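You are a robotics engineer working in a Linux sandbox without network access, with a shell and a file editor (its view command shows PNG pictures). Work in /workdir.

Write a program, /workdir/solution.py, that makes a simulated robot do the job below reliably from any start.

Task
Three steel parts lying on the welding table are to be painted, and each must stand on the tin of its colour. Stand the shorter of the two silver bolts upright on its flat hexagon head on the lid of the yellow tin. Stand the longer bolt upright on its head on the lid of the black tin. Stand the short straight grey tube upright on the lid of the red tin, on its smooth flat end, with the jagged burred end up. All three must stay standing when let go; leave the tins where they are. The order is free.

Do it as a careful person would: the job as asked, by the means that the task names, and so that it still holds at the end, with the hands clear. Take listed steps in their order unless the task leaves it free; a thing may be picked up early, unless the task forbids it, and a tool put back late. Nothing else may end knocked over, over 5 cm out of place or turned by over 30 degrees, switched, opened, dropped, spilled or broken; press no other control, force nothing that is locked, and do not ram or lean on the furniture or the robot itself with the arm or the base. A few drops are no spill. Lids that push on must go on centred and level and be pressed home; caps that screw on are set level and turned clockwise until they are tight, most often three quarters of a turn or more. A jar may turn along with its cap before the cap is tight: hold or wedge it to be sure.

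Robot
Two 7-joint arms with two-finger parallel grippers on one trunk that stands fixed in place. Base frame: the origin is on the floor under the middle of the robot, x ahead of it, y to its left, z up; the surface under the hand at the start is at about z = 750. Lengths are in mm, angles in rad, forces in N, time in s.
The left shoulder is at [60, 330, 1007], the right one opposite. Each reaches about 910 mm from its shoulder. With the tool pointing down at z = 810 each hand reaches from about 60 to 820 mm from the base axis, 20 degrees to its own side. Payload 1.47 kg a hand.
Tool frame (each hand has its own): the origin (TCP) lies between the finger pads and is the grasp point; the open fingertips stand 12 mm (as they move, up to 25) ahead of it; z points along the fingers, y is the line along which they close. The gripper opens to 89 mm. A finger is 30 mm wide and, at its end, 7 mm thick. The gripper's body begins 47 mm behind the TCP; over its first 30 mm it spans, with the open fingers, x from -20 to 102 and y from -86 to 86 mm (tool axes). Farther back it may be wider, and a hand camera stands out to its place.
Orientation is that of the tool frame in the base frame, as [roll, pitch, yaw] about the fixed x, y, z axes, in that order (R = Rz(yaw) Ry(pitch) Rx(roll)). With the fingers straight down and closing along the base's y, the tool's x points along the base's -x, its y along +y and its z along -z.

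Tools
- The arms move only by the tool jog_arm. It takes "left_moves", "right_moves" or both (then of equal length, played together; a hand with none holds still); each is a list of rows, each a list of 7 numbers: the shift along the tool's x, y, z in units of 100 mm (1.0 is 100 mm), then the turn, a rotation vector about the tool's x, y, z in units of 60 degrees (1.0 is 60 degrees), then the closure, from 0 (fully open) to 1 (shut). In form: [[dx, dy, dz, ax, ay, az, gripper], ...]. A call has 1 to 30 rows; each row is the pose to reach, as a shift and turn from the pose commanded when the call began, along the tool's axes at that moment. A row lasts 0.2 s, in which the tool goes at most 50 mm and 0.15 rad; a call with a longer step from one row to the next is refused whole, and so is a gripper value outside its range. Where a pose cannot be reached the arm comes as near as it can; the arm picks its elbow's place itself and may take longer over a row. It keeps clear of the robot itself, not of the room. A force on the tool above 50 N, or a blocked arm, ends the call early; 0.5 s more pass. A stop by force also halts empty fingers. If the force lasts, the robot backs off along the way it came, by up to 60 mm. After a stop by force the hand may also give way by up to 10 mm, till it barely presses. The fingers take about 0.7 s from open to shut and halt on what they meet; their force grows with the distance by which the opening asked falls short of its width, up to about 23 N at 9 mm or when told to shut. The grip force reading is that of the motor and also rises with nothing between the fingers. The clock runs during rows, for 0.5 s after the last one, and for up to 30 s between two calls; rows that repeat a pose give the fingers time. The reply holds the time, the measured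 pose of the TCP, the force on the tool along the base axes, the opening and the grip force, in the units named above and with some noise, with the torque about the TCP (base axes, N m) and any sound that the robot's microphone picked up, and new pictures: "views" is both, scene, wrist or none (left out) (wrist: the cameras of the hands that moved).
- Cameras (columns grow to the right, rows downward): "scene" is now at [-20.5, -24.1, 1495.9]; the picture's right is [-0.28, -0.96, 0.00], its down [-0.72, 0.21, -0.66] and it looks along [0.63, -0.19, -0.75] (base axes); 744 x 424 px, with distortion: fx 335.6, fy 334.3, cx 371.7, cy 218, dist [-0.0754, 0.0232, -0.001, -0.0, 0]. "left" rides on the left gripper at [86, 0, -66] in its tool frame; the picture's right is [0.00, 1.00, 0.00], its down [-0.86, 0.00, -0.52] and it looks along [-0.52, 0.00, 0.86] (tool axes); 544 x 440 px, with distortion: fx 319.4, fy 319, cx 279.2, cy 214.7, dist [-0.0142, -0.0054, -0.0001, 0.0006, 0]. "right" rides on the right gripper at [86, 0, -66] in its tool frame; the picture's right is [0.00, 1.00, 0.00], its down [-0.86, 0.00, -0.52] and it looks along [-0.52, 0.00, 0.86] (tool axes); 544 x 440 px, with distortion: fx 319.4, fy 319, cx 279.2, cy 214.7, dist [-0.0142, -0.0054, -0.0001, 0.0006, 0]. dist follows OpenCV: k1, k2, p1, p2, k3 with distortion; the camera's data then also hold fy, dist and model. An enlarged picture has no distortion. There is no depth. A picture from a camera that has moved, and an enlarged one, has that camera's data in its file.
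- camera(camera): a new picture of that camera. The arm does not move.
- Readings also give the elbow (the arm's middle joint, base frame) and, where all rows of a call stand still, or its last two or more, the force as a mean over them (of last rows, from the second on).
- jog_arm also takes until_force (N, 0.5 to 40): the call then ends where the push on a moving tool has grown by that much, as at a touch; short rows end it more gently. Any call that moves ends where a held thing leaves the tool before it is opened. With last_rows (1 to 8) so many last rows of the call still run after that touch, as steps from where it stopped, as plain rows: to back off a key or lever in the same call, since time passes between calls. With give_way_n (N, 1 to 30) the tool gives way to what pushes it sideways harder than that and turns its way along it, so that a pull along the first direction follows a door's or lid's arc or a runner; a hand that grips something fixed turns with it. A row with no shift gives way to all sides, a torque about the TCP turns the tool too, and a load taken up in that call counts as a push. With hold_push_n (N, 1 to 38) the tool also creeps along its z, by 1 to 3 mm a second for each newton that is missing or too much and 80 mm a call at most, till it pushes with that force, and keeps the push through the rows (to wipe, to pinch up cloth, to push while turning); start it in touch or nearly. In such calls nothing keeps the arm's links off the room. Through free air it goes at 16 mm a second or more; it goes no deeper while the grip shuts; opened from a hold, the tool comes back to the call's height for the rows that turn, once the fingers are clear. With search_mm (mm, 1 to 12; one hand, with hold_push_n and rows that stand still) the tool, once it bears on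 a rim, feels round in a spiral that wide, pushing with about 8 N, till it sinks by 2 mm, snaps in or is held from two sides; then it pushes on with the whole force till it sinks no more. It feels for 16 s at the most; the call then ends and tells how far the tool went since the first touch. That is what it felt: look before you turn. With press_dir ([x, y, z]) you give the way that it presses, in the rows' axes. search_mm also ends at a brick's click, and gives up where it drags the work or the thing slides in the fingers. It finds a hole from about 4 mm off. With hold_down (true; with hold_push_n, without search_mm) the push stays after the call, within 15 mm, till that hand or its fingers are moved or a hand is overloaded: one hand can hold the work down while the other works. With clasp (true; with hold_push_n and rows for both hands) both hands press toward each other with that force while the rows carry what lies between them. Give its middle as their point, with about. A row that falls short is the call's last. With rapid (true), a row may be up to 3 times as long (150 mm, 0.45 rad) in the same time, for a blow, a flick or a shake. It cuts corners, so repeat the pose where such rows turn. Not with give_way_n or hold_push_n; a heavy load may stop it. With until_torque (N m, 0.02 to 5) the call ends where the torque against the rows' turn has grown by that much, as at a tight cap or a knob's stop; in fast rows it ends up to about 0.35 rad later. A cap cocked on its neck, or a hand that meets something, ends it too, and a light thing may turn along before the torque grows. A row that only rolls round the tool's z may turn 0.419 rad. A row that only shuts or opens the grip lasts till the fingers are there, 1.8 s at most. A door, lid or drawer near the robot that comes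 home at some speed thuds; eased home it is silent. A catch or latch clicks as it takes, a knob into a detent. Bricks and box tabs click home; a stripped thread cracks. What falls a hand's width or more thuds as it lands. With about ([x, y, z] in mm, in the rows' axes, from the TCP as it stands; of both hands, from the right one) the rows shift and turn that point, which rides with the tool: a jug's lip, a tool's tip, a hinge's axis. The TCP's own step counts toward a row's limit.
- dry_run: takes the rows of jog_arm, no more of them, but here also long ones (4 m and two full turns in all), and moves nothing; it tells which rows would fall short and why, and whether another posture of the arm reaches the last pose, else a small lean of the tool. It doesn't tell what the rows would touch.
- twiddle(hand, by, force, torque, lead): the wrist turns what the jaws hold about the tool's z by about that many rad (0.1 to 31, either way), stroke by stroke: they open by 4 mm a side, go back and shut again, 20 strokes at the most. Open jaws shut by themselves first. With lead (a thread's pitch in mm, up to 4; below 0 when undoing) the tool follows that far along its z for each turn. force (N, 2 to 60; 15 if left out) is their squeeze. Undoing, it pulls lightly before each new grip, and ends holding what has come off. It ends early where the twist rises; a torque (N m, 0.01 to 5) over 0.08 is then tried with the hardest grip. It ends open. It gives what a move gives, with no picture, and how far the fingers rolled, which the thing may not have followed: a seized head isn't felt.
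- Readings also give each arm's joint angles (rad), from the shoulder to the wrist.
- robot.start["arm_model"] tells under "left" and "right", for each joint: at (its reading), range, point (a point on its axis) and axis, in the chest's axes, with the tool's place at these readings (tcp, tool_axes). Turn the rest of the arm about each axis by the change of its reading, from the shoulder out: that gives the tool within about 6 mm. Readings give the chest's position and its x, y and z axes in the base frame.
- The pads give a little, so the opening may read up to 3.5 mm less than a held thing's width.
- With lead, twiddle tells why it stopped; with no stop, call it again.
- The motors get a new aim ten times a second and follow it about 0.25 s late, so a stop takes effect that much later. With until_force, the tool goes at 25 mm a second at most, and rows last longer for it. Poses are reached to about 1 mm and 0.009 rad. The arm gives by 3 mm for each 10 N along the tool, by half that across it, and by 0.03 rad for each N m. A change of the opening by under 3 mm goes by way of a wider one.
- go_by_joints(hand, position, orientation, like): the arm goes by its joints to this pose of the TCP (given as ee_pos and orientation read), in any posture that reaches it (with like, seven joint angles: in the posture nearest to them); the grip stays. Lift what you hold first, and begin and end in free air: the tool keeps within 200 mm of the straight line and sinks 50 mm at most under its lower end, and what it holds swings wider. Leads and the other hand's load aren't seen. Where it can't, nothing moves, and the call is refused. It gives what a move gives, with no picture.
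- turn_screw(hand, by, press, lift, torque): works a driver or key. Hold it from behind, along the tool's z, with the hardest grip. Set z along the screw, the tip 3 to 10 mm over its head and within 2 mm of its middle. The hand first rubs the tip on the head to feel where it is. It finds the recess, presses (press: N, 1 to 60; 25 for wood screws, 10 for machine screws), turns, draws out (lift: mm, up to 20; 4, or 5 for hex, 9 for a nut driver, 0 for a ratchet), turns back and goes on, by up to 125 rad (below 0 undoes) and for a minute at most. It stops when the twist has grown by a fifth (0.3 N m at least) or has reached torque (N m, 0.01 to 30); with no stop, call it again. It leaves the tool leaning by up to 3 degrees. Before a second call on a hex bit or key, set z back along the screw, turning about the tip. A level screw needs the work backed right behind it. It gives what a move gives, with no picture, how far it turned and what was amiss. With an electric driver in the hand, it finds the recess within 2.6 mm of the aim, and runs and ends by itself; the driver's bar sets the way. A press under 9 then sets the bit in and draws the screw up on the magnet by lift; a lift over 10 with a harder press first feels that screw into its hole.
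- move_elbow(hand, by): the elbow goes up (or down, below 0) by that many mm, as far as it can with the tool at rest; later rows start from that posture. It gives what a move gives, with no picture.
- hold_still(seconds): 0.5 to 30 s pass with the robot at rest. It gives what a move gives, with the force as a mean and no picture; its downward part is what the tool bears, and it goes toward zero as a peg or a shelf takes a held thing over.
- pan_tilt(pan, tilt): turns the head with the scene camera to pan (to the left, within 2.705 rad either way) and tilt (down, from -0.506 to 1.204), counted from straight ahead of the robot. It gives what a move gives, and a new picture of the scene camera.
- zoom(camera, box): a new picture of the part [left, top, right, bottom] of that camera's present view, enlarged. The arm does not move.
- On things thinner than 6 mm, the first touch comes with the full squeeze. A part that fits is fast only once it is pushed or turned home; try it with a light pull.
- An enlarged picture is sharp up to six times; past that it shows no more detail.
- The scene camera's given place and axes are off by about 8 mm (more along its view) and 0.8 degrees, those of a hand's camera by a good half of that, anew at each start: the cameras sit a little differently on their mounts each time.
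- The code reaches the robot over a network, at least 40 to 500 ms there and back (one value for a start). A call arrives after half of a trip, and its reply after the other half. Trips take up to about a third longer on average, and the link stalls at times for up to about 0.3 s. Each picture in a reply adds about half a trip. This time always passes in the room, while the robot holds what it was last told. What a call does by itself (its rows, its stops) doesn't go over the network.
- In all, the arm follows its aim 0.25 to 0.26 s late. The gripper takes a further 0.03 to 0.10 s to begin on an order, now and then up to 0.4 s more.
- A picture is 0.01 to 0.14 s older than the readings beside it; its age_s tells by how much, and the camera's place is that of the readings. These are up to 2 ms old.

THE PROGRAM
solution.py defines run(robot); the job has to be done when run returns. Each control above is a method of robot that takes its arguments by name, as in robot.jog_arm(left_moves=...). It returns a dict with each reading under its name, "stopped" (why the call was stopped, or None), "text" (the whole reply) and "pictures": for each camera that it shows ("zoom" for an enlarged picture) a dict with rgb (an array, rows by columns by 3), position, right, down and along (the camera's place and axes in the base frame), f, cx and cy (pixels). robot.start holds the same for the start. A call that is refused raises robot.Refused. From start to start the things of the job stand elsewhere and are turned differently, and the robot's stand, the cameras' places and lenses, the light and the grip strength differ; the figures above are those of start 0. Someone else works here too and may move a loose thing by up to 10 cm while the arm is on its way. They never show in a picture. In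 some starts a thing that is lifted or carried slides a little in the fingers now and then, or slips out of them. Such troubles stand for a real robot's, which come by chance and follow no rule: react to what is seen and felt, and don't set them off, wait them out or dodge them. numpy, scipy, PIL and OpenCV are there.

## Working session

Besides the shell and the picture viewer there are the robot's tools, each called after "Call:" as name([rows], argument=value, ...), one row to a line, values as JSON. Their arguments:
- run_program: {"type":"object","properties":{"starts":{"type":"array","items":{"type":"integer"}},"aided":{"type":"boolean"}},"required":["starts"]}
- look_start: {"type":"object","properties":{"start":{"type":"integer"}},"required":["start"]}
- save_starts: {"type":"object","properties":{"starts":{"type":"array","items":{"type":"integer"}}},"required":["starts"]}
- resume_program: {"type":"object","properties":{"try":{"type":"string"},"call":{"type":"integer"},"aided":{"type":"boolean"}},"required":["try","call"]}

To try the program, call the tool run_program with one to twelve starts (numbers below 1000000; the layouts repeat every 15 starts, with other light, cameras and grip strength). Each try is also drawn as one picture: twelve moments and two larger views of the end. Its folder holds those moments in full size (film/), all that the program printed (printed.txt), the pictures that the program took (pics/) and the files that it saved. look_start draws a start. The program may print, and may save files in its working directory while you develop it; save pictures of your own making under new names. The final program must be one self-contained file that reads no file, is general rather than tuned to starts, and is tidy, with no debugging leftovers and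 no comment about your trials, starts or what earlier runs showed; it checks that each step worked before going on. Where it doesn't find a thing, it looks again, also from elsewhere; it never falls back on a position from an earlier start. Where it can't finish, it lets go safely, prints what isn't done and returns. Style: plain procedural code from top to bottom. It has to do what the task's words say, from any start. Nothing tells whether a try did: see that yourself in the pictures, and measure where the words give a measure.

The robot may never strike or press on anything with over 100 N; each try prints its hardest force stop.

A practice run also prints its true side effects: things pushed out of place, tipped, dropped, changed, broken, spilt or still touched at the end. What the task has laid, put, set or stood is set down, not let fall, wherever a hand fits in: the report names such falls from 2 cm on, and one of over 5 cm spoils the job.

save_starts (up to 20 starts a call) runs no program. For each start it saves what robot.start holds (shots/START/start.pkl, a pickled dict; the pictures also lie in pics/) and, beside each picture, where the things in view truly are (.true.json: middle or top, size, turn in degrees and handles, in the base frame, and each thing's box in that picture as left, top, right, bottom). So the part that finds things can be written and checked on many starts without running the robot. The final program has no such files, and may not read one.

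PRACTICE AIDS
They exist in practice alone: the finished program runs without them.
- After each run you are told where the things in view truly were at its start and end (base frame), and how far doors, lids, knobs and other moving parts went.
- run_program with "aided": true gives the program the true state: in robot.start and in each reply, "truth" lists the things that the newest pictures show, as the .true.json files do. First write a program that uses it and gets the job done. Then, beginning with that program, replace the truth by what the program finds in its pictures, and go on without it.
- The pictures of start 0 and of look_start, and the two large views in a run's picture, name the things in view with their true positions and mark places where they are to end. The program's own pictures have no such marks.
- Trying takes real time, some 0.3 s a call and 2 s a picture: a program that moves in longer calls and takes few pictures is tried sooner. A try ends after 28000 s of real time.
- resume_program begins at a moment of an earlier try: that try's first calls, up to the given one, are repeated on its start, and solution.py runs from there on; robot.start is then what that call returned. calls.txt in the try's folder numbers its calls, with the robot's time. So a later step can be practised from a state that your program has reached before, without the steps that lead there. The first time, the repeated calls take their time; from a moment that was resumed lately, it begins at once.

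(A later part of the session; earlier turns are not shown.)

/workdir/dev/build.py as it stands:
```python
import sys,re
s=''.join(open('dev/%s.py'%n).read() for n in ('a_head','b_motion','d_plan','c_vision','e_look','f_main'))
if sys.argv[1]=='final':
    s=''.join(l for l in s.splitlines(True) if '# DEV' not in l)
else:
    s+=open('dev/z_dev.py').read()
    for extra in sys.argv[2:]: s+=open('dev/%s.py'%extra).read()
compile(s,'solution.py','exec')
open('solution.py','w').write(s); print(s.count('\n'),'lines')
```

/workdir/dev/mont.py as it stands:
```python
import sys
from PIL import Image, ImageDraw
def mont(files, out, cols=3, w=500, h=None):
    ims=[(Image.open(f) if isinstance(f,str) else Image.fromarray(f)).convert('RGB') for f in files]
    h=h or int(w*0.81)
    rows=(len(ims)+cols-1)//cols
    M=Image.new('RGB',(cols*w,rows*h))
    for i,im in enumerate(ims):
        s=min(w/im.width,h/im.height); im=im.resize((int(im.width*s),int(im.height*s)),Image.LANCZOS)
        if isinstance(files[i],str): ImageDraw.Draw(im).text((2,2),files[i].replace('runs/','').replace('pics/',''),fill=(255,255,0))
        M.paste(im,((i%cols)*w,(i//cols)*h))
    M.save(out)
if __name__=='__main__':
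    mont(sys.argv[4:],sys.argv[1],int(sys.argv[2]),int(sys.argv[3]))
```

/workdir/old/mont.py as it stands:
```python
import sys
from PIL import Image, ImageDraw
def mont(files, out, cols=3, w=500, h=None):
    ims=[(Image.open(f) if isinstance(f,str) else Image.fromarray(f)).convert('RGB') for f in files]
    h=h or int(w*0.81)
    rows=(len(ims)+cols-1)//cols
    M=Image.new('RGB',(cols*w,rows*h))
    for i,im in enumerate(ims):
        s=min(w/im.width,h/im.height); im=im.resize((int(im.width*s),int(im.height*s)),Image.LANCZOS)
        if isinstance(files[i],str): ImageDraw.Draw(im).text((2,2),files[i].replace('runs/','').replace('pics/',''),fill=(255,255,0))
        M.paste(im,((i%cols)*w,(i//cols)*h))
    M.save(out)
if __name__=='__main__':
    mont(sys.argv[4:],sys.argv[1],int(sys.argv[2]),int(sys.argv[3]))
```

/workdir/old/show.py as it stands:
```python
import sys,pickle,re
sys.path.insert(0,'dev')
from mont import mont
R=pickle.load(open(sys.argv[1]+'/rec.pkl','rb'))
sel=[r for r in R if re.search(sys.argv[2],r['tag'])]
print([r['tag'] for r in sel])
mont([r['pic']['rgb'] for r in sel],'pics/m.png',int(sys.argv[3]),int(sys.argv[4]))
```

```bash
cd /workdir; python3 dev/build.py dev; cat dev/stats.py dev/t_mc.py dev/t_plan.py dev/common.py dev/show.py
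```

```text
1226 lines
import sys,glob,re,collections,numpy as np
D=collections.defaultdict(lambda:([],[],[],[]))
for f in sum([glob.glob('runs/%s/log.txt'%p) for p in sys.argv[1:]],[]):
    for l in open(f):
        m=re.match(r'\s*\S+ #(\d+) (\S+) (\S+) (\w+ \w+|tube) (.*) TRUE \[(.*?)\]',l) 
        m=re.match(r'\s*\S+ #(\d+) (\S+) (\S+) (tube|\w+ \w+) (.*) TRUE \[(.*?)\]',l)
        if not m: continue
        t=np.array(m[6].split(),float); k=(m[2],'scene' if m[3]=='scene' else 'hand',m[4].split()[-1],'up' if t[2]>860 else '')
        F=[(float(q),np.linalg.norm(np.array(p.split(),float)-t[:2])) for q,p in re.findall(r'(-?\d\.\d\d) \[(.*?)\]',m[5])]
        tol=45 if m[2]=='search' else 14
        if F and F[0][1]<tol:
            D[k][0].append(F[0][0]); D[k][1].append(F[0][1])
            if len(F)>1: D[k][2].append(F[0][0]-F[1][0])
        else: D[k][3].append(F[0][0] if F else 0)
for k in sorted(D):
    a,e,g,b=D[k]
    print(' '.join(k).ljust(32),'n%3d'%len(a),('q %.2f %.2f %.2f err %.0f margin %.2f'%(*np.percentile(a,[0,50,100]),max(e),min(g+[1]))) if a else '','| wrong n%d max %.2f'%(len(b),max(b)) if b else '')
exec(open('dev/t_plan.py').read().split('if __name')[0])
rng=np.random.default_rng(int(sys.argv[1]))
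for k in range(int(sys.argv[2])):
    s=rng.integers(15); w=load(s)
    order=sorted(PARTS,key=lambda n:-w['poses'][PARTS[n]['tin']][0,3]); i=rng.integers(3); n=order[i]
    for m in order[:i]: w['poses'][m]=lid_pose(w,m)
    tin=PARTS[n]['tin'] if rng.random()<.6 else TINS[rng.integers(3)]
    while True:
        a=rng.uniform(0,6.28); c=w['poses'][tin][:2,3]+rng.uniform(45,110)*np.array([np.cos(a),np.sin(a)])
        p=lying_pose(n,c,rng.uniform(0,6.28)); L=PARTS[n]['length']
        z=np.linspace(0,L,12); r=np.where(z<10,12,7) if n!='tube' else 17+0*z
        pts=apply(p,np.vstack([np.c_[0*z,f*r,z] for f in (-1,0,1)]))
        posts=obstacles(w,n); gap=(np.linalg.norm(pts[:,None,:2]-posts[:,:2],axis=2)-posts[:,2]).min()
        if 0<gap<12: break
    w['poses'][n]=p; w['attempts'][n]=2; t0=time.time()
    pl=plan_move(w,n); rel=round((heading_of(p)-a)/DEG)%360
    if pl is None: print(s,n,tin,c.round(),'at',round(a/DEG),'head',round(heading_of(p)/DEG),'rel',rel,'gap %.0f'%gap,'NONE',flush=True)
    else: print(s,n,tin,c.round(),'at',round(a/DEG),'rel',rel,'gap %.0f'%gap,'STAND' if is_upright(pl['put']['pose']) else 'lay','w%d'%pl['grip']['width'],'c %.1f'%pl['take']['cost'],route(w,n,pl),'%.0fs'%(time.time()-t0),flush=True)
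import sys,json,pickle,time
exec(open('dev/a_head.py').read()+open('dev/b_motion.py').read()+open('dev/d_plan.py').read())
def say(*a): pass
NAMES={'40 mm hex bolt':'short bolt','55 mm hex bolt':'long bolt','tube stub':'tube','black enamel tin':'black tin','yellow enamel tin':'yellow tin','primer tin':'red tin'}
np.set_printoptions(precision=2,suppress=True,linewidth=200)
def load(s):
    d=pickle.load(open(f'shots/{s}/start.pkl','rb'))
    w=dict(poses={},arms={h:read_arm(d,h) for h in HANDS},shunned={h:[] for h in HANDS},attempts={n:0 for n in PARTS})
    for t in json.load(open(f'shots/{s}/pics/000_scene.true.json'))['things']:
        n=NAMES.get(t['name'])
        if n in PARTS: w['poses'][n]=lying_pose(n,t['centre'][:2],np.pi*(n=='tube'))
        elif n: w['poses'][n]=make_pose([*t['centre'][:2],750])
    w['first places']={n:middle_of(n,p)[:2] for n,p in w['poses'].items()}
    return w
def route(w,n,p):
    h=p['hand']; g=p['grip']; arm=w['arms'][h]
    a=shifted(p['take']['pose']@g['pose'],40*UP); b=shifted(p['put']['pose']@g['pose'],40*UP)
    q,ok=inverse(arm,np.stack([a,b]),np.stack([p['take']['joints'],p['put']['joints']]))
    w['reply']={h+'_orientation':Rotation.from_matrix(a[:3,:3]).as_euler('xyz'),h+'_ee_pos':a[:3,3],h+'_joint angles':q[0],h+'_finger_gap':g['width']}
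    load=part_spheres(n); load[:,:3]=apply(np.linalg.inv(g['pose']),load[:,:3])
    old=w['poses'].pop(n); r=plan_route(w,h,b,q[1],load,True); w['poses'][n]=old
    if r is None: return 'NO ROUTE'
    T=r[0][:,:3,3]; qq,okk=inverse(arm,*r)
    return 'ok%s lvl %s zmax %d edge %d'%(ok.all(),(round(T[0,2]),round(T[-1,2]-b[2,3]),len(T),int((~okk).sum()),round(float(np.abs(np.diff(qq,axis=0)).max()),2),round(float(qq[:,5].min()),2)),T[:,2].max(),T[:,0].min()-w['first places']['tube'][0]+120)
if __name__=='__main__':
  for s in map(int,sys.argv[1:]):
    w=load(s)
    for n in sorted(PARTS,key=lambda n:-w['poses'][PARTS[n]['tin']][0,3]):
        for k in range(3):
            t0=time.time(); p=plan_move(w,n); w['attempts'][n]+=1
            if p is None: print(s,n,'NONE'); break
            up=is_upright(p['put']['pose']); g=p['grip']
            print(s,n[:5].ljust(5),p['hand'][0],'STAND' if up else 'lay  ','lean %3d w%d'%(np.degrees(np.arcsin(-g['pose'][2,2])),g['width']),'c %.1f/%.1f'%(p['take']['cost'],p['cost']),'dq',np.round(p['put']['joints']-p['take']['joints'],1)[4:],'q',p['put']['joints'].round(1)[[2,4,5,6]],
               'dir %d'%np.degrees(heading_of(p['put']['pose']@g['pose'])) if up else 'to %s %d'%((middle_of(n,p['put']['pose'])-middle_of(n,w['poses'][n]))[:2].round(),np.degrees(heading_of(p['put']['pose']))),route(w,n,p),'%.0fs'%(time.time()-t0))
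            w['poses'][n]=p['put']['pose']
            if up: break
import sys,pickle,glob,re,time,os
sys.path.insert(0,'dev')
from mont import mont
exec(''.join(open('dev/%s.py'%n).read() for n in ('a_head','b_motion','d_plan','c_vision','e_look','f_main')))
np.set_printoptions(precision=2,suppress=True,linewidth=200,legacy='1.25')
def say(*a): pass
def note(*a): pass
def brief(name,p):
    return '%s %s%s'%(middle_of(name,p)[:2].round().astype(int),'up' if is_upright(p) else '%d'%(heading_of(p)/DEG),' lid' if floor_of(p)>800 else '')
def recs(pattern,tag='.',idx=None):
    for d in sorted(glob.glob('runs/'+pattern)):
        if not os.path.exists(d+'/rec.pkl'): continue
        for i,r in enumerate(pickle.load(open(d+'/rec.pkl','rb'))):
            if re.search(tag,r['tag']+' '+r['cam']+' '+r['name']) and (idx is None or i in idx):
                v=dict(r['view']); v['rgb']=cv2.imdecode(v['rgb'],-1); v['open']=cv2.imdecode(v['open'],-1)
                r['id']=d[5:]+':%d'%i
                yield r,v
def draw(im,v,kind,pose,col=(0,255,0)):
    m=OUTLINES[kind]; f=facing(v,pose[None])[0]; h=(v['eye']-pose[:3,3])@pose[:3,2]
    for p,w,s in zip(project(v,apply(f,m['points'])),m['member']@m['weights'],m['shown']*(h-m['points'][:,2])>=0):
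        if s and w>0 and abs(p).max()<1e4: cv2.circle(im,(int(round(p[0])),int(round(p[1]))),1,col,-1)
exec(open('dev/common.py').read())
ims=[]
for a in sys.argv[3:]:
    pat,sel=a.split(':')
    num=re.fullmatch(r'[\d,]+',sel)
    for r,v in recs(pat,'.' if num else sel,set(map(int,sel.split(','))) if num else None):
        im=v['rgb'].copy(); im[cv2.Canny(v['open']*255,50,100)>0]=(255,0,255)
        if r['fits']: draw(im,v,r['name'],r['fits'][0][1])
        cv2.putText(im,r['id'][4:]+' '+r['tag'],(4,18),0,0.6,(255,255,0),2); ims.append(im)
w=int(sys.argv[2]); mont(ims,'pics/m.png',int(sys.argv[1]),w,int(w*max(i.shape[0]/i.shape[1] for i in ims)))
```

Call:
run_program(starts=[34,37,38,40,41,43,44], aided=true)

```text
start 34: the program ran to its end; ended at 278 s after 170 calls; force stops 0; side effects: none; picture: runs/007_start34/film.png
truly, at the start (base frame, mm): 40 mm hex bolt middle [604.0, -140.0, 759.0], turned -90.0 degrees; yellow enamel tin middle [898.0, -158.0, 800.0], turned -23.0 degrees; 55 mm hex bolt middle [612.0, 0.0, 759.0], turned -90.0 degrees; black enamel tin middle [803.0, 201.0, 800.0], turned -174.0 degrees; tube stub middle [515.0, 180.0, 767.0], turned -90.0 degrees; primer tin middle [672.0, 160.0, 800.0], turned 132.0 degrees
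truly, at the end (base frame, mm): 40 mm hex bolt middle [897.0, -158.0, 874.0], turned -94.0 degrees; yellow enamel tin middle [898.0, -158.0, 800.0], turned -23.0 degrees; 55 mm hex bolt middle [804.0, 201.0, 882.0], turned -151.0 degrees; black enamel tin middle [803.0, 201.0, 800.0], turned -174.0 degrees; tube stub middle [673.0, 160.0, 905.0], turned 48.0 degrees; primer tin middle [672.0, 160.0, 800.0], turned 132.0 degrees
truly, parts that move: locking pliers lever turns from 0 (shut) to 30 (open) degrees: 0 at the start, 0 to 0 on the way, 0 at the end; locking pliers lever turns from 0 (shut) to 30 (open) degrees: 0 at the start, 0 to 0 on the way, 0 at the end; locking pliers lever turns from 0 (shut) to 30 (open) degrees: 0 at the start, 0 to 0 on the way, 0 at the end
clock 273 real 561 {'PLAN': 5, 'LOST': 0, 'FAILED': 0, 'REFUSED': 0}

start 37: the program ran to its end; ended at 327 s after 219 calls; force stops 0; side effects: none; picture: runs/007_start37/film.png
truly, at the start (base frame, mm): 40 mm hex bolt middle [554.0, -140.0, 759.0], turned -90.0 degrees; yellow enamel tin middle [873.0, -89.0, 800.0], turned -155.0 degrees; 55 mm hex bolt middle [562.0, 0.0, 759.0], turned -90.0 degrees; black enamel tin middle [686.0, 162.0, 800.0], turned 81.0 degrees; tube stub middle [465.0, 180.0, 767.0], turned -90.0 degrees; primer tin middle [658.0, 291.0, 800.0], turned -11.0 degrees
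truly, at the end (base frame, mm): 40 mm hex bolt middle [876.0, -90.0, 874.0], turned -83.0 degrees; yellow enamel tin middle [873.0, -89.0, 800.0], turned -155.0 degrees; 55 mm hex bolt middle [688.0, 161.0, 882.0], turned -75.0 degrees; black enamel tin middle [686.0, 162.0, 800.0], turned 81.0 degrees; tube stub middle [658.0, 291.0, 905.0], turned 156.0 degrees; primer tin middle [658.0, 291.0, 800.0], turned -11.0 degrees
truly, parts that move: locking pliers lever turns from 0 (shut) to 30 (open) degrees: 0 at the start, 0 to 0 on the way, 0 at the end
clock 324 real 577 {'PLAN': 8, 'LOST': 2, 'FAILED': 1, 'REFUSED': 0}

start 38: the program ran to its end; ended at 352 s after 227 calls; force stops 0; side effects: none; picture: runs/007_start38/film.png
truly, at the start (base frame, mm): 40 mm hex bolt middle [554.0, -190.0, 759.0], turned -90.0 degrees; yellow enamel tin middle [774.0, -187.0, 800.0], turned -44.0 degrees; 55 mm hex bolt middle [562.0, -50.0, 759.0], turned -90.0 degrees; black enamel tin middle [786.0, -40.0, 800.0], turned -36.0 degrees; tube stub middle [465.0, 130.0, 767.0], turned -90.0 degrees; primer tin middle [783.0, 142.0, 800.0], turned -92.0 degrees
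truly, at the end (base frame, mm): 40 mm hex bolt middle [773.0, -191.0, 874.0], turned -174.0 degrees; yellow enamel tin middle [774.0, -187.0, 800.0], turned -44.0 degrees; 55 mm hex bolt middle [789.0, -40.0, 882.0], turned -114.0 degrees; black enamel tin middle [786.0, -40.0, 800.0], turned -36.0 degrees; tube stub middle [784.0, 143.0, 905.0], turned 80.0 degrees; primer tin middle [783.0, 142.0, 800.0], turned -92.0 degrees
truly, parts that move: locking pliers lever turns from 0 (shut) to 30 (open) degrees: 0 at the start, 0 to 0 on the way, 0 at the end
clock 349 real 646 {'PLAN': 7, 'LOST': 1, 'FAILED': 2, 'REFUSED': 0}

start 40: the program ran to its end; ended at 326 s after 200 calls; force stops 0; side effects: none; picture: runs/007_start40/film.png
truly, at the start (base frame, mm): 40 mm hex bolt middle [454.0, -140.0, 759.0], turned -90.0 degrees; yellow enamel tin middle [691.0, -132.0, 800.0], turned 40.0 degrees; 55 mm hex bolt middle [462.0, 0.0, 759.0], turned -90.0 degrees; black enamel tin middle [630.0, 52.0, 800.0], turned 110.0 degrees; tube stub middle [365.0, 180.0, 767.0], turned -90.0 degrees; primer tin middle [785.0, 60.0, 800.0], turned -147.0 degrees; tube handle middle [633.0, -386.0, 764.0], turned -148.0 degrees
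truly, at the end (base frame, mm): 40 mm hex bolt middle [691.0, -131.0, 874.0], turned -126.0 degrees; yellow enamel tin middle [691.0, -132.0, 800.0], turned 40.0 degrees; 55 mm hex bolt middle [629.0, 52.0, 882.0], turned -134.0 degrees; black enamel tin middle [630.0, 52.0, 800.0], turned 110.0 degrees; tube stub middle [784.0, 57.0, 905.0], turned 176.0 degrees; primer tin middle [785.0, 60.0, 800.0], turned -147.0 degrees; tube handle middle [633.0, -386.0, 764.0], turned -148.0 degrees
truly, parts that move: locking pliers lever turns from 0 (shut) to 30 (open) degrees: 0 at the start, 0 to 0 on the way, 0 at the end; locking pliers lever turns from 0 (shut) to 30 (open) degrees: 0 at the start, 0 to 0 on the way, 0 at the end; locking pliers lever turns from 0 (shut) to 30 (open) degrees: 0 at the start, 0 to 0 on the way, 0 at the end; locking pliers lever turns from 0 (shut) to 30 (open) degrees: 0 at the start, 0 to 0 on the way, 0 at the end
clock 322 real 635 {'PLAN': 6, 'LOST': 0, 'FAILED': 2, 'REFUSED': 0}

start 41: the program ran to its end; ended at 239 s after 153 calls; force stops 0; side effects: none; picture: runs/007_start41/film.png
truly, at the start (base frame, mm): 40 mm hex bolt middle [504.0, -90.0, 759.0], turned -90.0 degrees; yellow enamel tin middle [809.0, -125.0, 800.0], turned 90.0 degrees; 55 mm hex bolt middle [512.0, 50.0, 759.0], turned -90.0 degrees; black enamel tin middle [734.0, 0.0, 800.0], turned -156.0 degrees; tube stub middle [415.0, 230.0, 767.0], turned -90.0 degrees; primer tin middle [640.0, 187.0, 800.0], turned 74.0 degrees; tube handle middle [683.0, -336.0, 764.0], turned -148.0 degrees
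truly, at the end (base frame, mm): 40 mm hex bolt middle [809.0, -125.0, 874.0], turned -110.0 degrees; yellow enamel tin middle [809.0, -125.0, 800.0], turned 90.0 degrees; 55 mm hex bolt middle [734.0, -1.0, 882.0], turned -175.0 degrees; black enamel tin middle [734.0, 0.0, 800.0], turned -156.0 degrees; tube stub middle [640.0, 187.0, 905.0], turned -153.0 degrees; primer tin middle [640.0, 187.0, 800.0], turned 74.0 degrees; clevis arm middle [552.0, -705.0, 777.0], turned -86.0 degrees; tube handle middle [683.0, -336.0, 764.0], turned -148.0 degrees
truly, parts that move: locking pliers lever turns from 0 (shut) to 30 (open) degrees: 0 at the start, 0 to 0 on the way, 0 at the end; locking pliers lever turns from 0 (shut) to 30 (open) degrees: 0 at the start, 0 to 0 on the way, 0 at the end; locking pliers lever turns from 0 (shut) to 30 (open) degrees: 0 at the start, 0 to 0 on the way, 0 at the end
clock 235 real 505 {'PLAN': 5, 'LOST': 0, 'FAILED': 2, 'REFUSED': 0}

start 43: the program ran to its end; ended at 382 s after 235 calls; force stops 0; side effects: none; picture: runs/007_start43/film.png
truly, at the start (base frame, mm): 40 mm hex bolt middle [504.0, -190.0, 759.0], turned -90.0 degrees; yellow enamel tin middle [791.0, -121.0, 800.0], turned -158.0 degrees; 55 mm hex bolt middle [512.0, -50.0, 759.0], turned -90.0 degrees; black enamel tin middle [641.0, -187.0, 800.0], turned -173.0 degrees; tube stub middle [415.0, 130.0, 767.0], turned -90.0 degrees; primer tin middle [751.0, 87.0, 800.0], turned -10.0 degrees
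truly, at the end (base frame, mm): 40 mm hex bolt middle [791.0, -118.0, 874.0], turned -117.0 degrees; yellow enamel tin middle [791.0, -121.0, 800.0], turned -158.0 degrees; 55 mm hex bolt middle [642.0, -188.0, 882.0], turned -173.0 degrees; black enamel tin middle [641.0, -187.0, 800.0], turned -173.0 degrees; tube stub middle [752.0, 88.0, 905.0], turned 175.0 degrees; primer tin middle [751.0, 87.0, 800.0], turned -10.0 degrees; tube handle middle [683.0, -436.0, 764.0], turned -148.0 degrees
truly, parts that move: locking pliers lever turns from 0 (shut) to 30 (open) degrees: 0 at the start, 0 to 0 on the way, 0 at the end; locking pliers lever turns from 0 (shut) to 30 (open) degrees: 0 at the start, 0 to 0 on the way, 0 at the end; locking pliers lever turns from 0 (shut) to 30 (open) degrees: 0 at the start, 0 to 0 on the way, 0 at the end; locking pliers lever turns from 0 (shut) to 30 (open) degrees: 0 at the start, 0 to 0 on the way, 0 at the end
clock 377 real 657 {'PLAN': 8, 'LOST': 4, 'FAILED': 0, 'REFUSED': 0}

start 44: the program ran to its end; ended at 392 s after 281 calls; force stops 0; side effects: none; picture: runs/007_start44/film.png
truly, at the start (base frame, mm): 40 mm hex bolt middle [554.0, -140.0, 759.0], turned -90.0 degrees; yellow enamel tin middle [692.0, -141.0, 800.0], turned -174.0 degrees; 55 mm hex bolt middle [562.0, 0.0, 759.0], turned -90.0 degrees; black enamel tin middle [832.0, -39.0, 800.0], turned -104.0 degrees; tube stub middle [465.0, 180.0, 767.0], turned -90.0 degrees; primer tin middle [731.0, 207.0, 800.0], turned 38.0 degrees
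truly, at the end (base frame, mm): 40 mm hex bolt middle [694.0, -143.0, 874.0], turned 158.0 degrees; yellow enamel tin middle [694.0, -142.0, 800.0], turned -174.0 degrees; 55 mm hex bolt middle [833.0, -41.0, 882.0], turned 79.0 degrees; black enamel tin middle [832.0, -39.0, 800.0], turned -104.0 degrees; tube stub middle [728.0, 209.0, 905.0], turned 136.0 degrees; primer tin middle [731.0, 207.0, 800.0], turned 38.0 degrees
truly, parts that move: locking pliers lever turns from 0 (shut) to 30 (open) degrees: 0 at the start, 0 to 0 on the way, 0 at the end; locking pliers lever turns from 0 (shut) to 30 (open) degrees: 0 at the start, 0 to 0 on the way, 0 at the end; locking pliers lever turns from 0 (shut) to 30 (open) degrees: 0 at the start, 0 to 0 on the way, 0 at the end; locking pliers lever turns from 0 (shut) to 30 (open) degrees: 0 at the start, 0 to 0 on the way, 0 at the end
clock 389 real 768 {'PLAN': 9, 'LOST': 4, 'FAILED': 1, 'REFUSED': 0}
```

```bash
cd /workdir; for d in runs/007_*; do echo == $d; grep -n -B4 -A3 FAILED $d/log.txt | cut -c1-210 | sed 's/ q \[.*\]//' ; done | head -120; python3 dev/stats.py '006*' '007*'
```

```text
== runs/007_start34
== runs/007_start37
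107- 118.7    . r fingers [379.8, -429.5, 1070.2]  gap 40.6 0.0 F [-1.1, 0.1, 0.5]  
108- 118.7 route 41 [1070.  839.]
109- 121.5    . r swing 0.05 [552.4, -199.4, 839.2] miss 1.0 0.004 gap 40.6 0.1 F [0.2, -0.2, 0.2]  
110- 121.5 #33 refit18 right short bolt 0.13 [ 509 -219] -7; 0.09 [ 554 -178] -9  TRUE [ 490 -243  759] yaw -101 tilt 95
111: 121.5 TAKE FAILED
112- 121.5 route 41 [839. 958.]
113- 123.6    . r swing 0.02 [563.3, -219.7, 958.1] miss 0.6 0.003 gap 40.6 0.0 F [-0.4, 0.0, 0.7]  
114- 125.0    . r fingers [563.4, -219.5, 957.8]  gap 88.7 0.1 F [-0.3, 0.3, 0.6]  
== runs/007_start38
159- 186.2    . r jog 8 [754.7, -174.6, 902.7] miss 0.9 0.007 gap 14.3 21.5 F [0.0, 0.5, -1.1]  
160- 191.0    . r jog 24 [754.9, -175.1, 889.6] miss 5.8 0.002 gap 14.3 21.5 F [-0.1, 0.1, 1.0] stopped in row 21 (right hand): the force on the tool changed by as 
161- 191.0 bears True dz -1.2
162- 191.0 #56 refit15 right yellow tin 0.42 [ 826 -195] up; 0.33 [ 821 -242] up  TRUE [ 774 -187  800] yaw -44 tilt 0
163: 191.0 SET DOWN FAILED
164- 191.0 route 24 [930. 859.]
165- 192.3    . r jog 2 [755.6, -174.9, 929.6] miss 0.7 0.002 gap 14.3 21.9 F [0.5, -0.2, -0.4]  
166- 197.9    . r jog 24 [587.7, -209.9, 866.1] miss 2.0 0.007 gap 14.3 21.5 F [0.1, -0.3, -1.5]  
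--
197- 243.2    . r jog 8 [766.7, -210.3, 902.8] miss 1.3 0.003 gap 14.1 21.5 F [0.4, 0.4, -0.7]  
198- 247.9    . r jog 24 [767.6, -210.1, 890.6] miss 6.7 0.002 gap 14.1 22.1 F [0.8, -0.2, 1.3] stopped in row 20 (right hand): the force on the tool changed by as 
199- 247.9 bears True dz -0.2
200- 247.9 #66 refit15 right yellow tin 0.28 [ 771 -155] up; 0.26 [ 809 -132] up  TRUE [ 774 -187  800] yaw -44 tilt 0
201: 247.9 SET DOWN FAILED
202- 247.9 route 24 [931. 879.]
203- 249.2    . r jog 2 [767.2, -210.0, 930.4] miss 0.5 0.002 gap 14.1 22.2 F [-0.7, 0.0, -0.8]  
204- 254.6    . r jog 24 [640.9, -150.2, 903.6] miss 1.9 0.003 gap 14.1 21.6 F [-0.7, 0.3, -0.2]  
== runs/007_start40
89- 123.8    . r jog 18 [472.1, -141.2, 777.9] miss 8.9 0.000 gap 40.0 0.1 F [0.0, 0.1, -0.2] stopped in row 10 (right hand): the force on the tool changed by as mu
90- 124.7    . r jog 1 [473.0, -140.3, 780.0] miss 0.9 0.002 gap 40.0 0.0 F [-0.1, -0.1, 0.1]  
91- 124.7 #29 refit8 right short bolt 0.10 [ 437 -115] 3; 0.08 [ 467 -121] 0  TRUE [396 -72 759] yaw -90 tilt 95
92- 126.8    . r jog 5 [472.5, -139.9, 845.1] miss 0.6 0.009 gap 40.0 0.1 F [-0.3, -0.5, -0.3]  
93: 126.8 TAKE FAILED
94- 126.8 route 47 [845. 958.]
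95- 129.0    . r swing 0.02 [490.8, -152.6, 957.8] miss 0.1 0.003 gap 40.0 0.0 F [-0.3, -0.6, 0.5]  
96- 131.2    . r fingers [490.8, -152.8, 957.7]  gap 88.8 0.1 F [-0.5, 0.4, -0.2]  
--
138- 183.6    . l jog 8 [668.1, -141.4, 902.7] miss 0.8 0.005 gap 14.0 28.2 F [0.2, -0.5, -0.2]  
139- 188.5    . l jog 24 [667.8, -141.4, 888.7] miss 4.9 0.000 gap 14.0 27.8 F [0.1, 0.0, 0.6] stopped in row 21 (left hand): the force on the tool changed by as mu
140- 188.5 bears True dz -2.1
141- 188.5 #45 refit15 left yellow tin 0.35 [ 715 -133] up; 0.35 [ 719 -192] up  TRUE [ 691 -132  800] yaw 40 tilt 0
142: 188.5 SET DOWN FAILED
143- 188.5 route 27 [949. 819.]
144- 190.2    . l jog 3 [668.0, -141.4, 948.3] miss 0.4 0.005 gap 14.0 28.2 F [0.2, -0.7, -0.5]  
145- 194.9    . l jog 20 [413.0, -70.8, 819.0] miss 0.3 0.003 gap 14.0 27.8 F [0.4, 0.2, -0.3]  
== runs/007_start41
51-  63.1    . r fingers [380.4, -428.9, 1070.0]  gap 40.2 0.1 F [0.3, 0.2, -0.5]  
52-  63.1 route 41 [1070.  839.]
53-  66.7    . r swing 0.04 [524.1, -88.3, 838.6] miss 0.6 0.004 gap 40.2 0.0 F [0.8, -0.1, 0.3]  
54-  66.7 #19 refit18 right short bolt 0.11 [487 -63] -3; 0.06 [486 -85] 1  TRUE [442 -37 759] yaw -89 tilt 95
55:  66.7 TAKE FAILED
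56-  66.7 route 41 [839. 958.]
57-  69.2    . r swing 0.03 [542.1, -101.0, 957.7] miss 0.3 0.005 gap 40.2 0.0 F [-0.1, 0.5, 0.0]  
58-  70.6    . r fingers [541.7, -100.6, 957.8]  gap 89.1 0.1 F [-0.4, 0.3, -0.3]  
--
110- 127.5 route 26 [901. 934.]
111- 129.2    . l jog 5 [524.4, 51.2, 900.5] miss 0.7 0.002 gap 14.2 27.8 F [0.2, -0.2, 0.5]  
112- 134.1    . l jog 21 [715.3, -11.8, 933.5] miss 1.5 0.008 gap 14.2 28.3 F [0.2, -0.1, -0.5]  
113- 134.1 #39 refit16 left black tin 0.16 [732   0] up; 0.14 [713  62] up  TRUE [734   0 800] yaw -156 tilt 0
114: 134.1 SET DOWN FAILED
115- 134.1 route 24 [934. 899.]
116- 139.3    . l jog 21 [523.0, 48.7, 899.7] miss 0.8 0.006 gap 14.2 27.8 F [-0.3, 1.0, -0.8]  
117- 141.1    . l jog 6 [523.1, 50.0, 818.9] miss 0.8 0.006 gap 14.2 27.7 F [0.5, -0.1, -1.3]  
== runs/007_start43
== runs/007_start44
53-  59.6    . l jog 18 [568.4, -0.2, 775.9] miss 12.1 0.000 gap 27.5 0.1 F [0.7, 0.3, 0.1] stopped in row 7 (left hand): the force on the tool changed by as much a
54-  60.4    . l jog 1 [568.1, 1.0, 778.4] miss 1.6 0.006 gap 27.5 0.0 F [-0.3, 0.6, -1.2]  
55-  60.4 #18 refit8 left long bolt 0.14 [583 -14] 10; 0.14 [582  19] 6  TRUE [630  63 759] yaw -89 tilt 93
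56-  62.4    . l jog 5 [568.4, 0.3, 843.8] miss 0.9 0.000 gap 27.5 0.1 F [-0.2, -0.3, 0.5]  
57:  62.4 TAKE FAILED
58-  62.4 route 44 [844. 958.]
59-  64.1    . l swing 0.05 [582.0, 34.8, 958.2] miss 0.6 0.005 gap 27.5 0.1 F [-0.1, 0.1, -1.0]  
60-  65.5    . l fingers [582.3, 34.8, 957.9]  gap 88.7 0.0 F [0.8, -0.2, 0.7]  
inspect hand bolt                n 61 q 0.06 0.63 0.70 err 10 margin 0.03 | wrong n3 max 0.17
inspect hand tin                 n 45 q 0.59 0.69 0.79 err 5 margin 0.55 
inspect hand tube                n 21 q 0.63 0.69 0.75 err 4 margin 0.19 
is_still_there scene bolt        n 77 q 0.54 0.66 0.74 err 9 margin 0.08 | wrong n2 max 0.01
is_still_there scene bolt up     n 99 q 0.49 0.60 0.70 err 10 margin 0.15 
is_still_there scene tin         n297 q 0.54 0.73 0.86 err 7 margin 0.43 
is_still_there scene tube        n 58 q 0.65 0.68 0.73 err 9 margin 0.26 
is_still_there scene tube up     n 36 q 0.57 0.64 0.69 err 6 margin 0.01 
refit15 hand tin                 n 43 q 0.21 0.39 0.49 err 6 margin 0.00 | wrong n5 max 0.42
refit16 hand tin                 n 49 q 0.16 0.41 0.58 err 4 margin 0.02 
refit18 hand bolt                n 76 q 0.47 0.62 0.70 err 6 margin 0.11 | wrong n2 max 0.13
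refit18 hand tube                n 21 q 0.33 0.65 0.70 err 12 margin 0.02 
refit8 hand bolt                 n 73 q 0.33 0.58 0.67 err 9 margin 0.04 | wrong n3 max 0.27
refit8 hand tube                 n 18 q 0.32 0.38 0.46 err 1 margin 0.01 | wrong n3 max 0.40
search scene bolt                n 55 q 0.29 0.53 0.67 err 12 margin 0.02 | wrong n11 max 0.15
search scene tin                 n 52 q 0.14 0.65 0.80 err 41 margin 0.34 | wrong n75 max 0.26
search scene tube                n 22 q 0.45 0.62 0.68 err 9 margin 0.04 | wrong n8 max 0.36
```

```bash
cd /workdir; grep -v '   \. ' runs/007_start44/log.txt | grep -v route | cut -c1-170 | grep -E 'PLAN|LOST|FAILED|yellow|bears|short' | head -70
```

```text
   6.4 #0 search scene yellow tin 0.74 [ 700 -137] up; 0.14 [ 661 -128] up  TRUE [ 692 -141  800] yaw -174 tilt 0
   8.6 #1 inspect right yellow tin 0.72 [ 693 -143] up  TRUE [ 692 -141  800] yaw -174 tilt 0
  26.9 #11 search scene short bolt 0.46 [ 549 -139] 0; 0.20 [ 565 -141] 1  TRUE [ 554 -140  759] yaw -90 tilt 95
  31.0 #12 inspect right short bolt 0.67 [ 552 -141] 0; 0.28 [ 572 -140] -179  TRUE [ 554 -140  759] yaw -90 tilt 95
  46.9 == PLAN long bolt left lay lean 0 w14 cost 1.1 [562   1] 0 -> [502   1] 40
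  62.4 TAKE FAILED
  71.2 #21 is_still_there scene yellow tin 0.81 [ 688 -144] up  TRUE [ 692 -141  800] yaw -174 tilt 0
  71.2 #24 is_still_there scene short bolt 0.57 [ 548 -140] 0; 0.29 [ 562 -140] 4  TRUE [ 554 -140  759] yaw -90 tilt 95
  89.2 == PLAN long bolt left lay lean 0 w14 cost 1.8 [630  64] 1 -> [562  61] -80
 108.5 LOST long bolt [634.  62. 817.]
 114.0 #33 is_still_there scene yellow tin 0.81 [ 688 -144] up  TRUE [ 692 -141  800] yaw -174 tilt 0
 114.0 #36 is_still_there scene short bolt 0.56 [ 548 -141] -1; 0.29 [ 562 -140] 4  TRUE [ 554 -140  759] yaw -90 tilt 95
 123.4 == PLAN long bolt left STAND lean 31 w14 cost 3.9 [702  23] 83 -> [830 -38] up lid
 139.8 LOST long bolt [709.  43. 904.]
 146.5 #42 is_still_there scene yellow tin 0.81 [ 688 -144] up  TRUE [ 692 -141  800] yaw -174 tilt 0
 146.5 #45 is_still_there scene short bolt 0.56 [ 548 -141] 0; 0.20 [ 566 -141] 2  TRUE [ 554 -140  759] yaw -90 tilt 95
 156.5 == PLAN long bolt right STAND lean 44 w14 cost 0.0 [633  45] 171 -> [830 -38] up lid
 187.1 bears True dz 1.0
 194.1 #53 is_still_there scene yellow tin 0.82 [ 688 -143] up  TRUE [ 692 -141  800] yaw -174 tilt 0
 194.1 #56 is_still_there scene short bolt 0.54 [ 548 -140] 0; 0.21 [ 566 -141] 0  TRUE [ 554 -140  759] yaw -90 tilt 95
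 194.1 == PLAN tube left STAND lean 31 w34 cost 2.4 [465 181] 179 -> [731 206] up lid
 225.6 bears True dz 3.9
 233.0 #63 is_still_there scene yellow tin 0.81 [ 687 -144] up  TRUE [ 692 -141  800] yaw -174 tilt 0
 233.0 #66 is_still_there scene short bolt 0.56 [ 549 -141] 0; 0.29 [ 562 -140] 2  TRUE [ 554 -140  759] yaw -90 tilt 95
 233.0 == PLAN short bolt left lay lean -20 w14 cost 1.6 [ 552 -141] 0 -> [492 -81] 40
 241.5 #69 refit18 left short bolt 0.62 [ 554 -140] 0; 0.37 [ 544 -140] 0  TRUE [ 554 -140  759] yaw -90 tilt 95
 248.4 #70 refit8 left short bolt 0.35 [ 557 -142] 3; 0.29 [ 540 -141] 0  TRUE [ 554 -140  759] yaw -90 tilt 95
 259.9 bears True dz 0.3
 265.8 #71 is_still_there scene yellow tin 0.81 [ 688 -144] up  TRUE [ 692 -141  800] yaw -174 tilt 0
 265.8 #74 is_still_there scene short bolt 0.62 [486 -82] 39; 0.24 [498 -72] -136  TRUE [494 -82 759] yaw -51 tilt 95
 265.8 == PLAN short bolt left STAND lean 44 w14 cost 0.0 [492 -81] 40 -> [ 693 -143] up lid
 272.7 #77 refit18 left short bolt 0.69 [494 -82] 39; 0.34 [487 -88] 38  TRUE [494 -82 759] yaw -51 tilt 95
 280.5 #78 refit8 left short bolt 0.61 [494 -81] 39; 0.35 [488 -87] 38  TRUE [494 -82 759] yaw -51 tilt 95
 288.7 LOST short bolt [ 667. -123.  932.]
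 294.5 #79 is_still_there scene yellow tin 0.80 [ 688 -144] up  TRUE [ 692 -141  800] yaw -174 tilt 0
 294.5 #82 search scene short bolt 0.49 [ 622 -140] -121; 0.29 [ 623 -126] -113  TRUE [ 627 -139  759] yaw -31 tilt 95
 300.4 #83 inspect right short bolt 0.34 [ 624 -138] -112; 0.31 [ 619 -136] 66  TRUE [ 627 -139  759] yaw -31 tilt 95
 303.5 #84 inspect right short bolt 0.38 [ 626 -140] -119; 0.21 [ 619 -151] 70  TRUE [ 627 -139  759] yaw -31 tilt 95
 311.7 #85 inspect left short bolt 0.63 [ 626 -139] -115; 0.43 [ 629 -136] 72  TRUE [ 627 -139  759] yaw -31 tilt 95
 315.0 == PLAN short bolt left lay lean 0 w49 cost 16.4 [ 626 -139] -115 -> [ 552 -141] -120
 324.0 #88 refit18 left short bolt 0.49 [ 628 -138] -114; 0.34 [ 624 -150] -116  TRUE [ 627 -139  759] yaw -31 tilt 95
 331.9 #89 refit8 left short bolt 0.27 [ 657 -159] -114; 0.23 [ 628 -139] -116  TRUE [ 627 -139  759] yaw -31 tilt 95
 335.9 LOST short bolt [ 625. -139.  918.]
 342.0 #90 is_still_there scene yellow tin 0.82 [ 690 -145] up  TRUE [ 694 -142  800] yaw -174 tilt 0
 342.0 #93 search scene short bolt 0.49 [ 602 -127] -113; 0.22 [ 595 -140] 71  TRUE [ 608 -126  759] yaw 172 tilt 95
 347.4 #94 inspect right short bolt 0.57 [ 606 -125] -105; 0.19 [ 601 -134] 63  TRUE [ 608 -126  759] yaw 172 tilt 95
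 349.8 == PLAN short bolt right STAND lean 44 w14 cost 5.8 [ 606 -125] -105 -> [ 693 -143] up lid
 358.3 #97 refit18 right short bolt 0.57 [ 606 -125] -108; 0.23 [ 604 -116] -107  TRUE [ 608 -126  759] yaw 172 tilt 95
 366.1 #98 refit8 right short bolt 0.57 [ 607 -126] -106; 0.22 [ 600 -142] -94  TRUE [ 608 -126  759] yaw 172 tilt 95
 376.7 #99 refit16 right yellow tin 0.53 [ 693 -143] up; 0.23 [ 649 -198] up  TRUE [ 694 -142  800] yaw -174 tilt 0
 383.1 bears True dz 1.2
 383.1 #100 refit15 right yellow tin 0.43 [ 695 -145] up; 0.31 [ 714 -201] up  TRUE [ 694 -142  800] yaw -174 tilt 0
 383.1 held short bolt [ 0.2 -0.1 -0.6] tilt 0
 389.6 #101 is_still_there scene yellow tin 0.78 [ 690 -145] up; 0.06 [ 665 -110] up  TRUE [ 694 -142  800] yaw -174 tilt 0
 389.6 #104 is_still_there scene short bolt 0.61 [ 690 -145] up lid; 0.29 [ 700 -147] up lid  TRUE [ 694 -143  874] yaw 158 tilt 0
```

```bash
cd /workdir; python3 dev/show.py 3 544 007_start38:55,56,66 007_start40:45 007_start41:39 007_start44:89; grep -E '^ *3(1[5-9]|[23][0-9])\.' runs/007_start44/log.txt | cut -c1-230
```

```text
 315.0    . l swing 0.01 [379.7, 429.4, 1070.4] miss 0.7 0.002 gap 88.5 0.0 F [0.7, 0.0, 0.0] q [-0.29 -0.49 -0.01  2.21 -0.    1.42 -1.  ]  
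 315.0 #86 is_still_there scene long bolt 0.70 [833 -44] up lid; 0.35 [844 -44] up lid  TRUE [833 -41 882] yaw 79 tilt 0
 315.0 #87 is_still_there scene tube 0.59 [733 211] up lid; 0.41 [768 221] up lid  TRUE [728 209 905] yaw 136 tilt 0
 315.0 == PLAN short bolt left lay lean 0 w49 cost 16.4 [ 626 -139] -115 -> [ 552 -141] -120
 319.9    . l fingers [380.1, 429.2, 1070.5]  gap 62.7 0.0 F [-0.2, 0.0, -0.5] q [-0.29 -0.49 -0.01  2.21 -0.01  1.42 -1.  ]  
 319.9 route 35 [1070.  899.]
 322.5    . l swing 0.01 [623.0, -140.1, 899.4] miss 0.3 0.004 gap 62.7 0.1 F [0.4, 0.7, 0.1] q [ 0.74  0.75  0.01  1.27 -0.27  0.79  0.44]  
 324.0    . l jog 4 [623.6, -139.2, 840.3] miss 1.3 0.002 gap 62.7 0.1 F [-0.6, 0.2, 0.3] q [ 0.74  0.82 -0.01  1.33 -0.29  0.67  0.48]  
 324.0 #88 refit18 left short bolt 0.49 [ 628 -138] -114; 0.34 [ 624 -150] -116  TRUE [ 627 -139  759] yaw -31 tilt 95
 325.7    . l jog 4 [623.5, -139.6, 823.9] miss 1.2 0.003 gap 62.7 0.0 F [0.0, 1.0, 0.2] q [ 0.74  0.85 -0.02  1.33 -0.3   0.64  0.5 ]  
 328.1    . l jog 9 [623.5, -138.8, 783.7] miss 0.7 0.003 gap 62.7 0.0 F [-0.5, -0.2, 0.2] q [ 0.75  0.92 -0.03  1.33 -0.31  0.57  0.52]  
 331.0    . l jog 18 [624.8, -138.9, 777.6] miss 8.0 0.002 gap 62.7 0.0 F [-0.1, -0.7, 0.9] q [ 0.75  0.93 -0.03  1.32 -0.31  0.56  0.52] stopped in row 11 (left hand): the force on the tool changed by as much as was asked; the co
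 331.9    . l jog 1 [623.9, -139.1, 781.2] miss 0.4 0.005 gap 62.7 0.1 F [1.2, -0.5, 0.0] q [ 0.75  0.92 -0.04  1.33 -0.31  0.57  0.53]  
 331.9 #89 refit8 left short bolt 0.27 [ 657 -159] -114; 0.23 [ 628 -139] -116  TRUE [ 627 -139  759] yaw -31 tilt 95
 333.8    . l fingers [623.8, -138.5, 781.7]  gap 49.0 27.5 F [-0.4, 0.1, 2.1] q [ 0.75  0.92 -0.04  1.33 -0.31  0.56  0.53]  
 333.8 route 27 [922. 819.]
 335.9    . l jog 6 [624.6, -139.0, 918.1] miss 3.7 0.005 gap 0.2 21.1 F [0.1, 0.0, 0.7] q [ 0.74  0.73  0.    1.26 -0.27  0.82  0.45] stopped in row 6 (left hand): the held thing left the tool; the commanded pose is now the measu
 335.9 LOST short bolt [ 625. -139.  918.]
 338.1    . l fingers [624.6, -139.0, 918.0]  gap 62.9 0.1 F [-0.1, 0.1, -0.2] q [ 0.74  0.73  0.    1.26 -0.27  0.82  0.45]  
 339.7    . l jog 5 [622.6, -139.3, 983.9] miss 2.2 0.000 gap 62.9 0.0 F [0.3, -0.9, -0.5] q [ 0.74  0.69  0.01  1.14 -0.25  0.98  0.41]  
 339.7 route 85 [ 984. 1070.]
```

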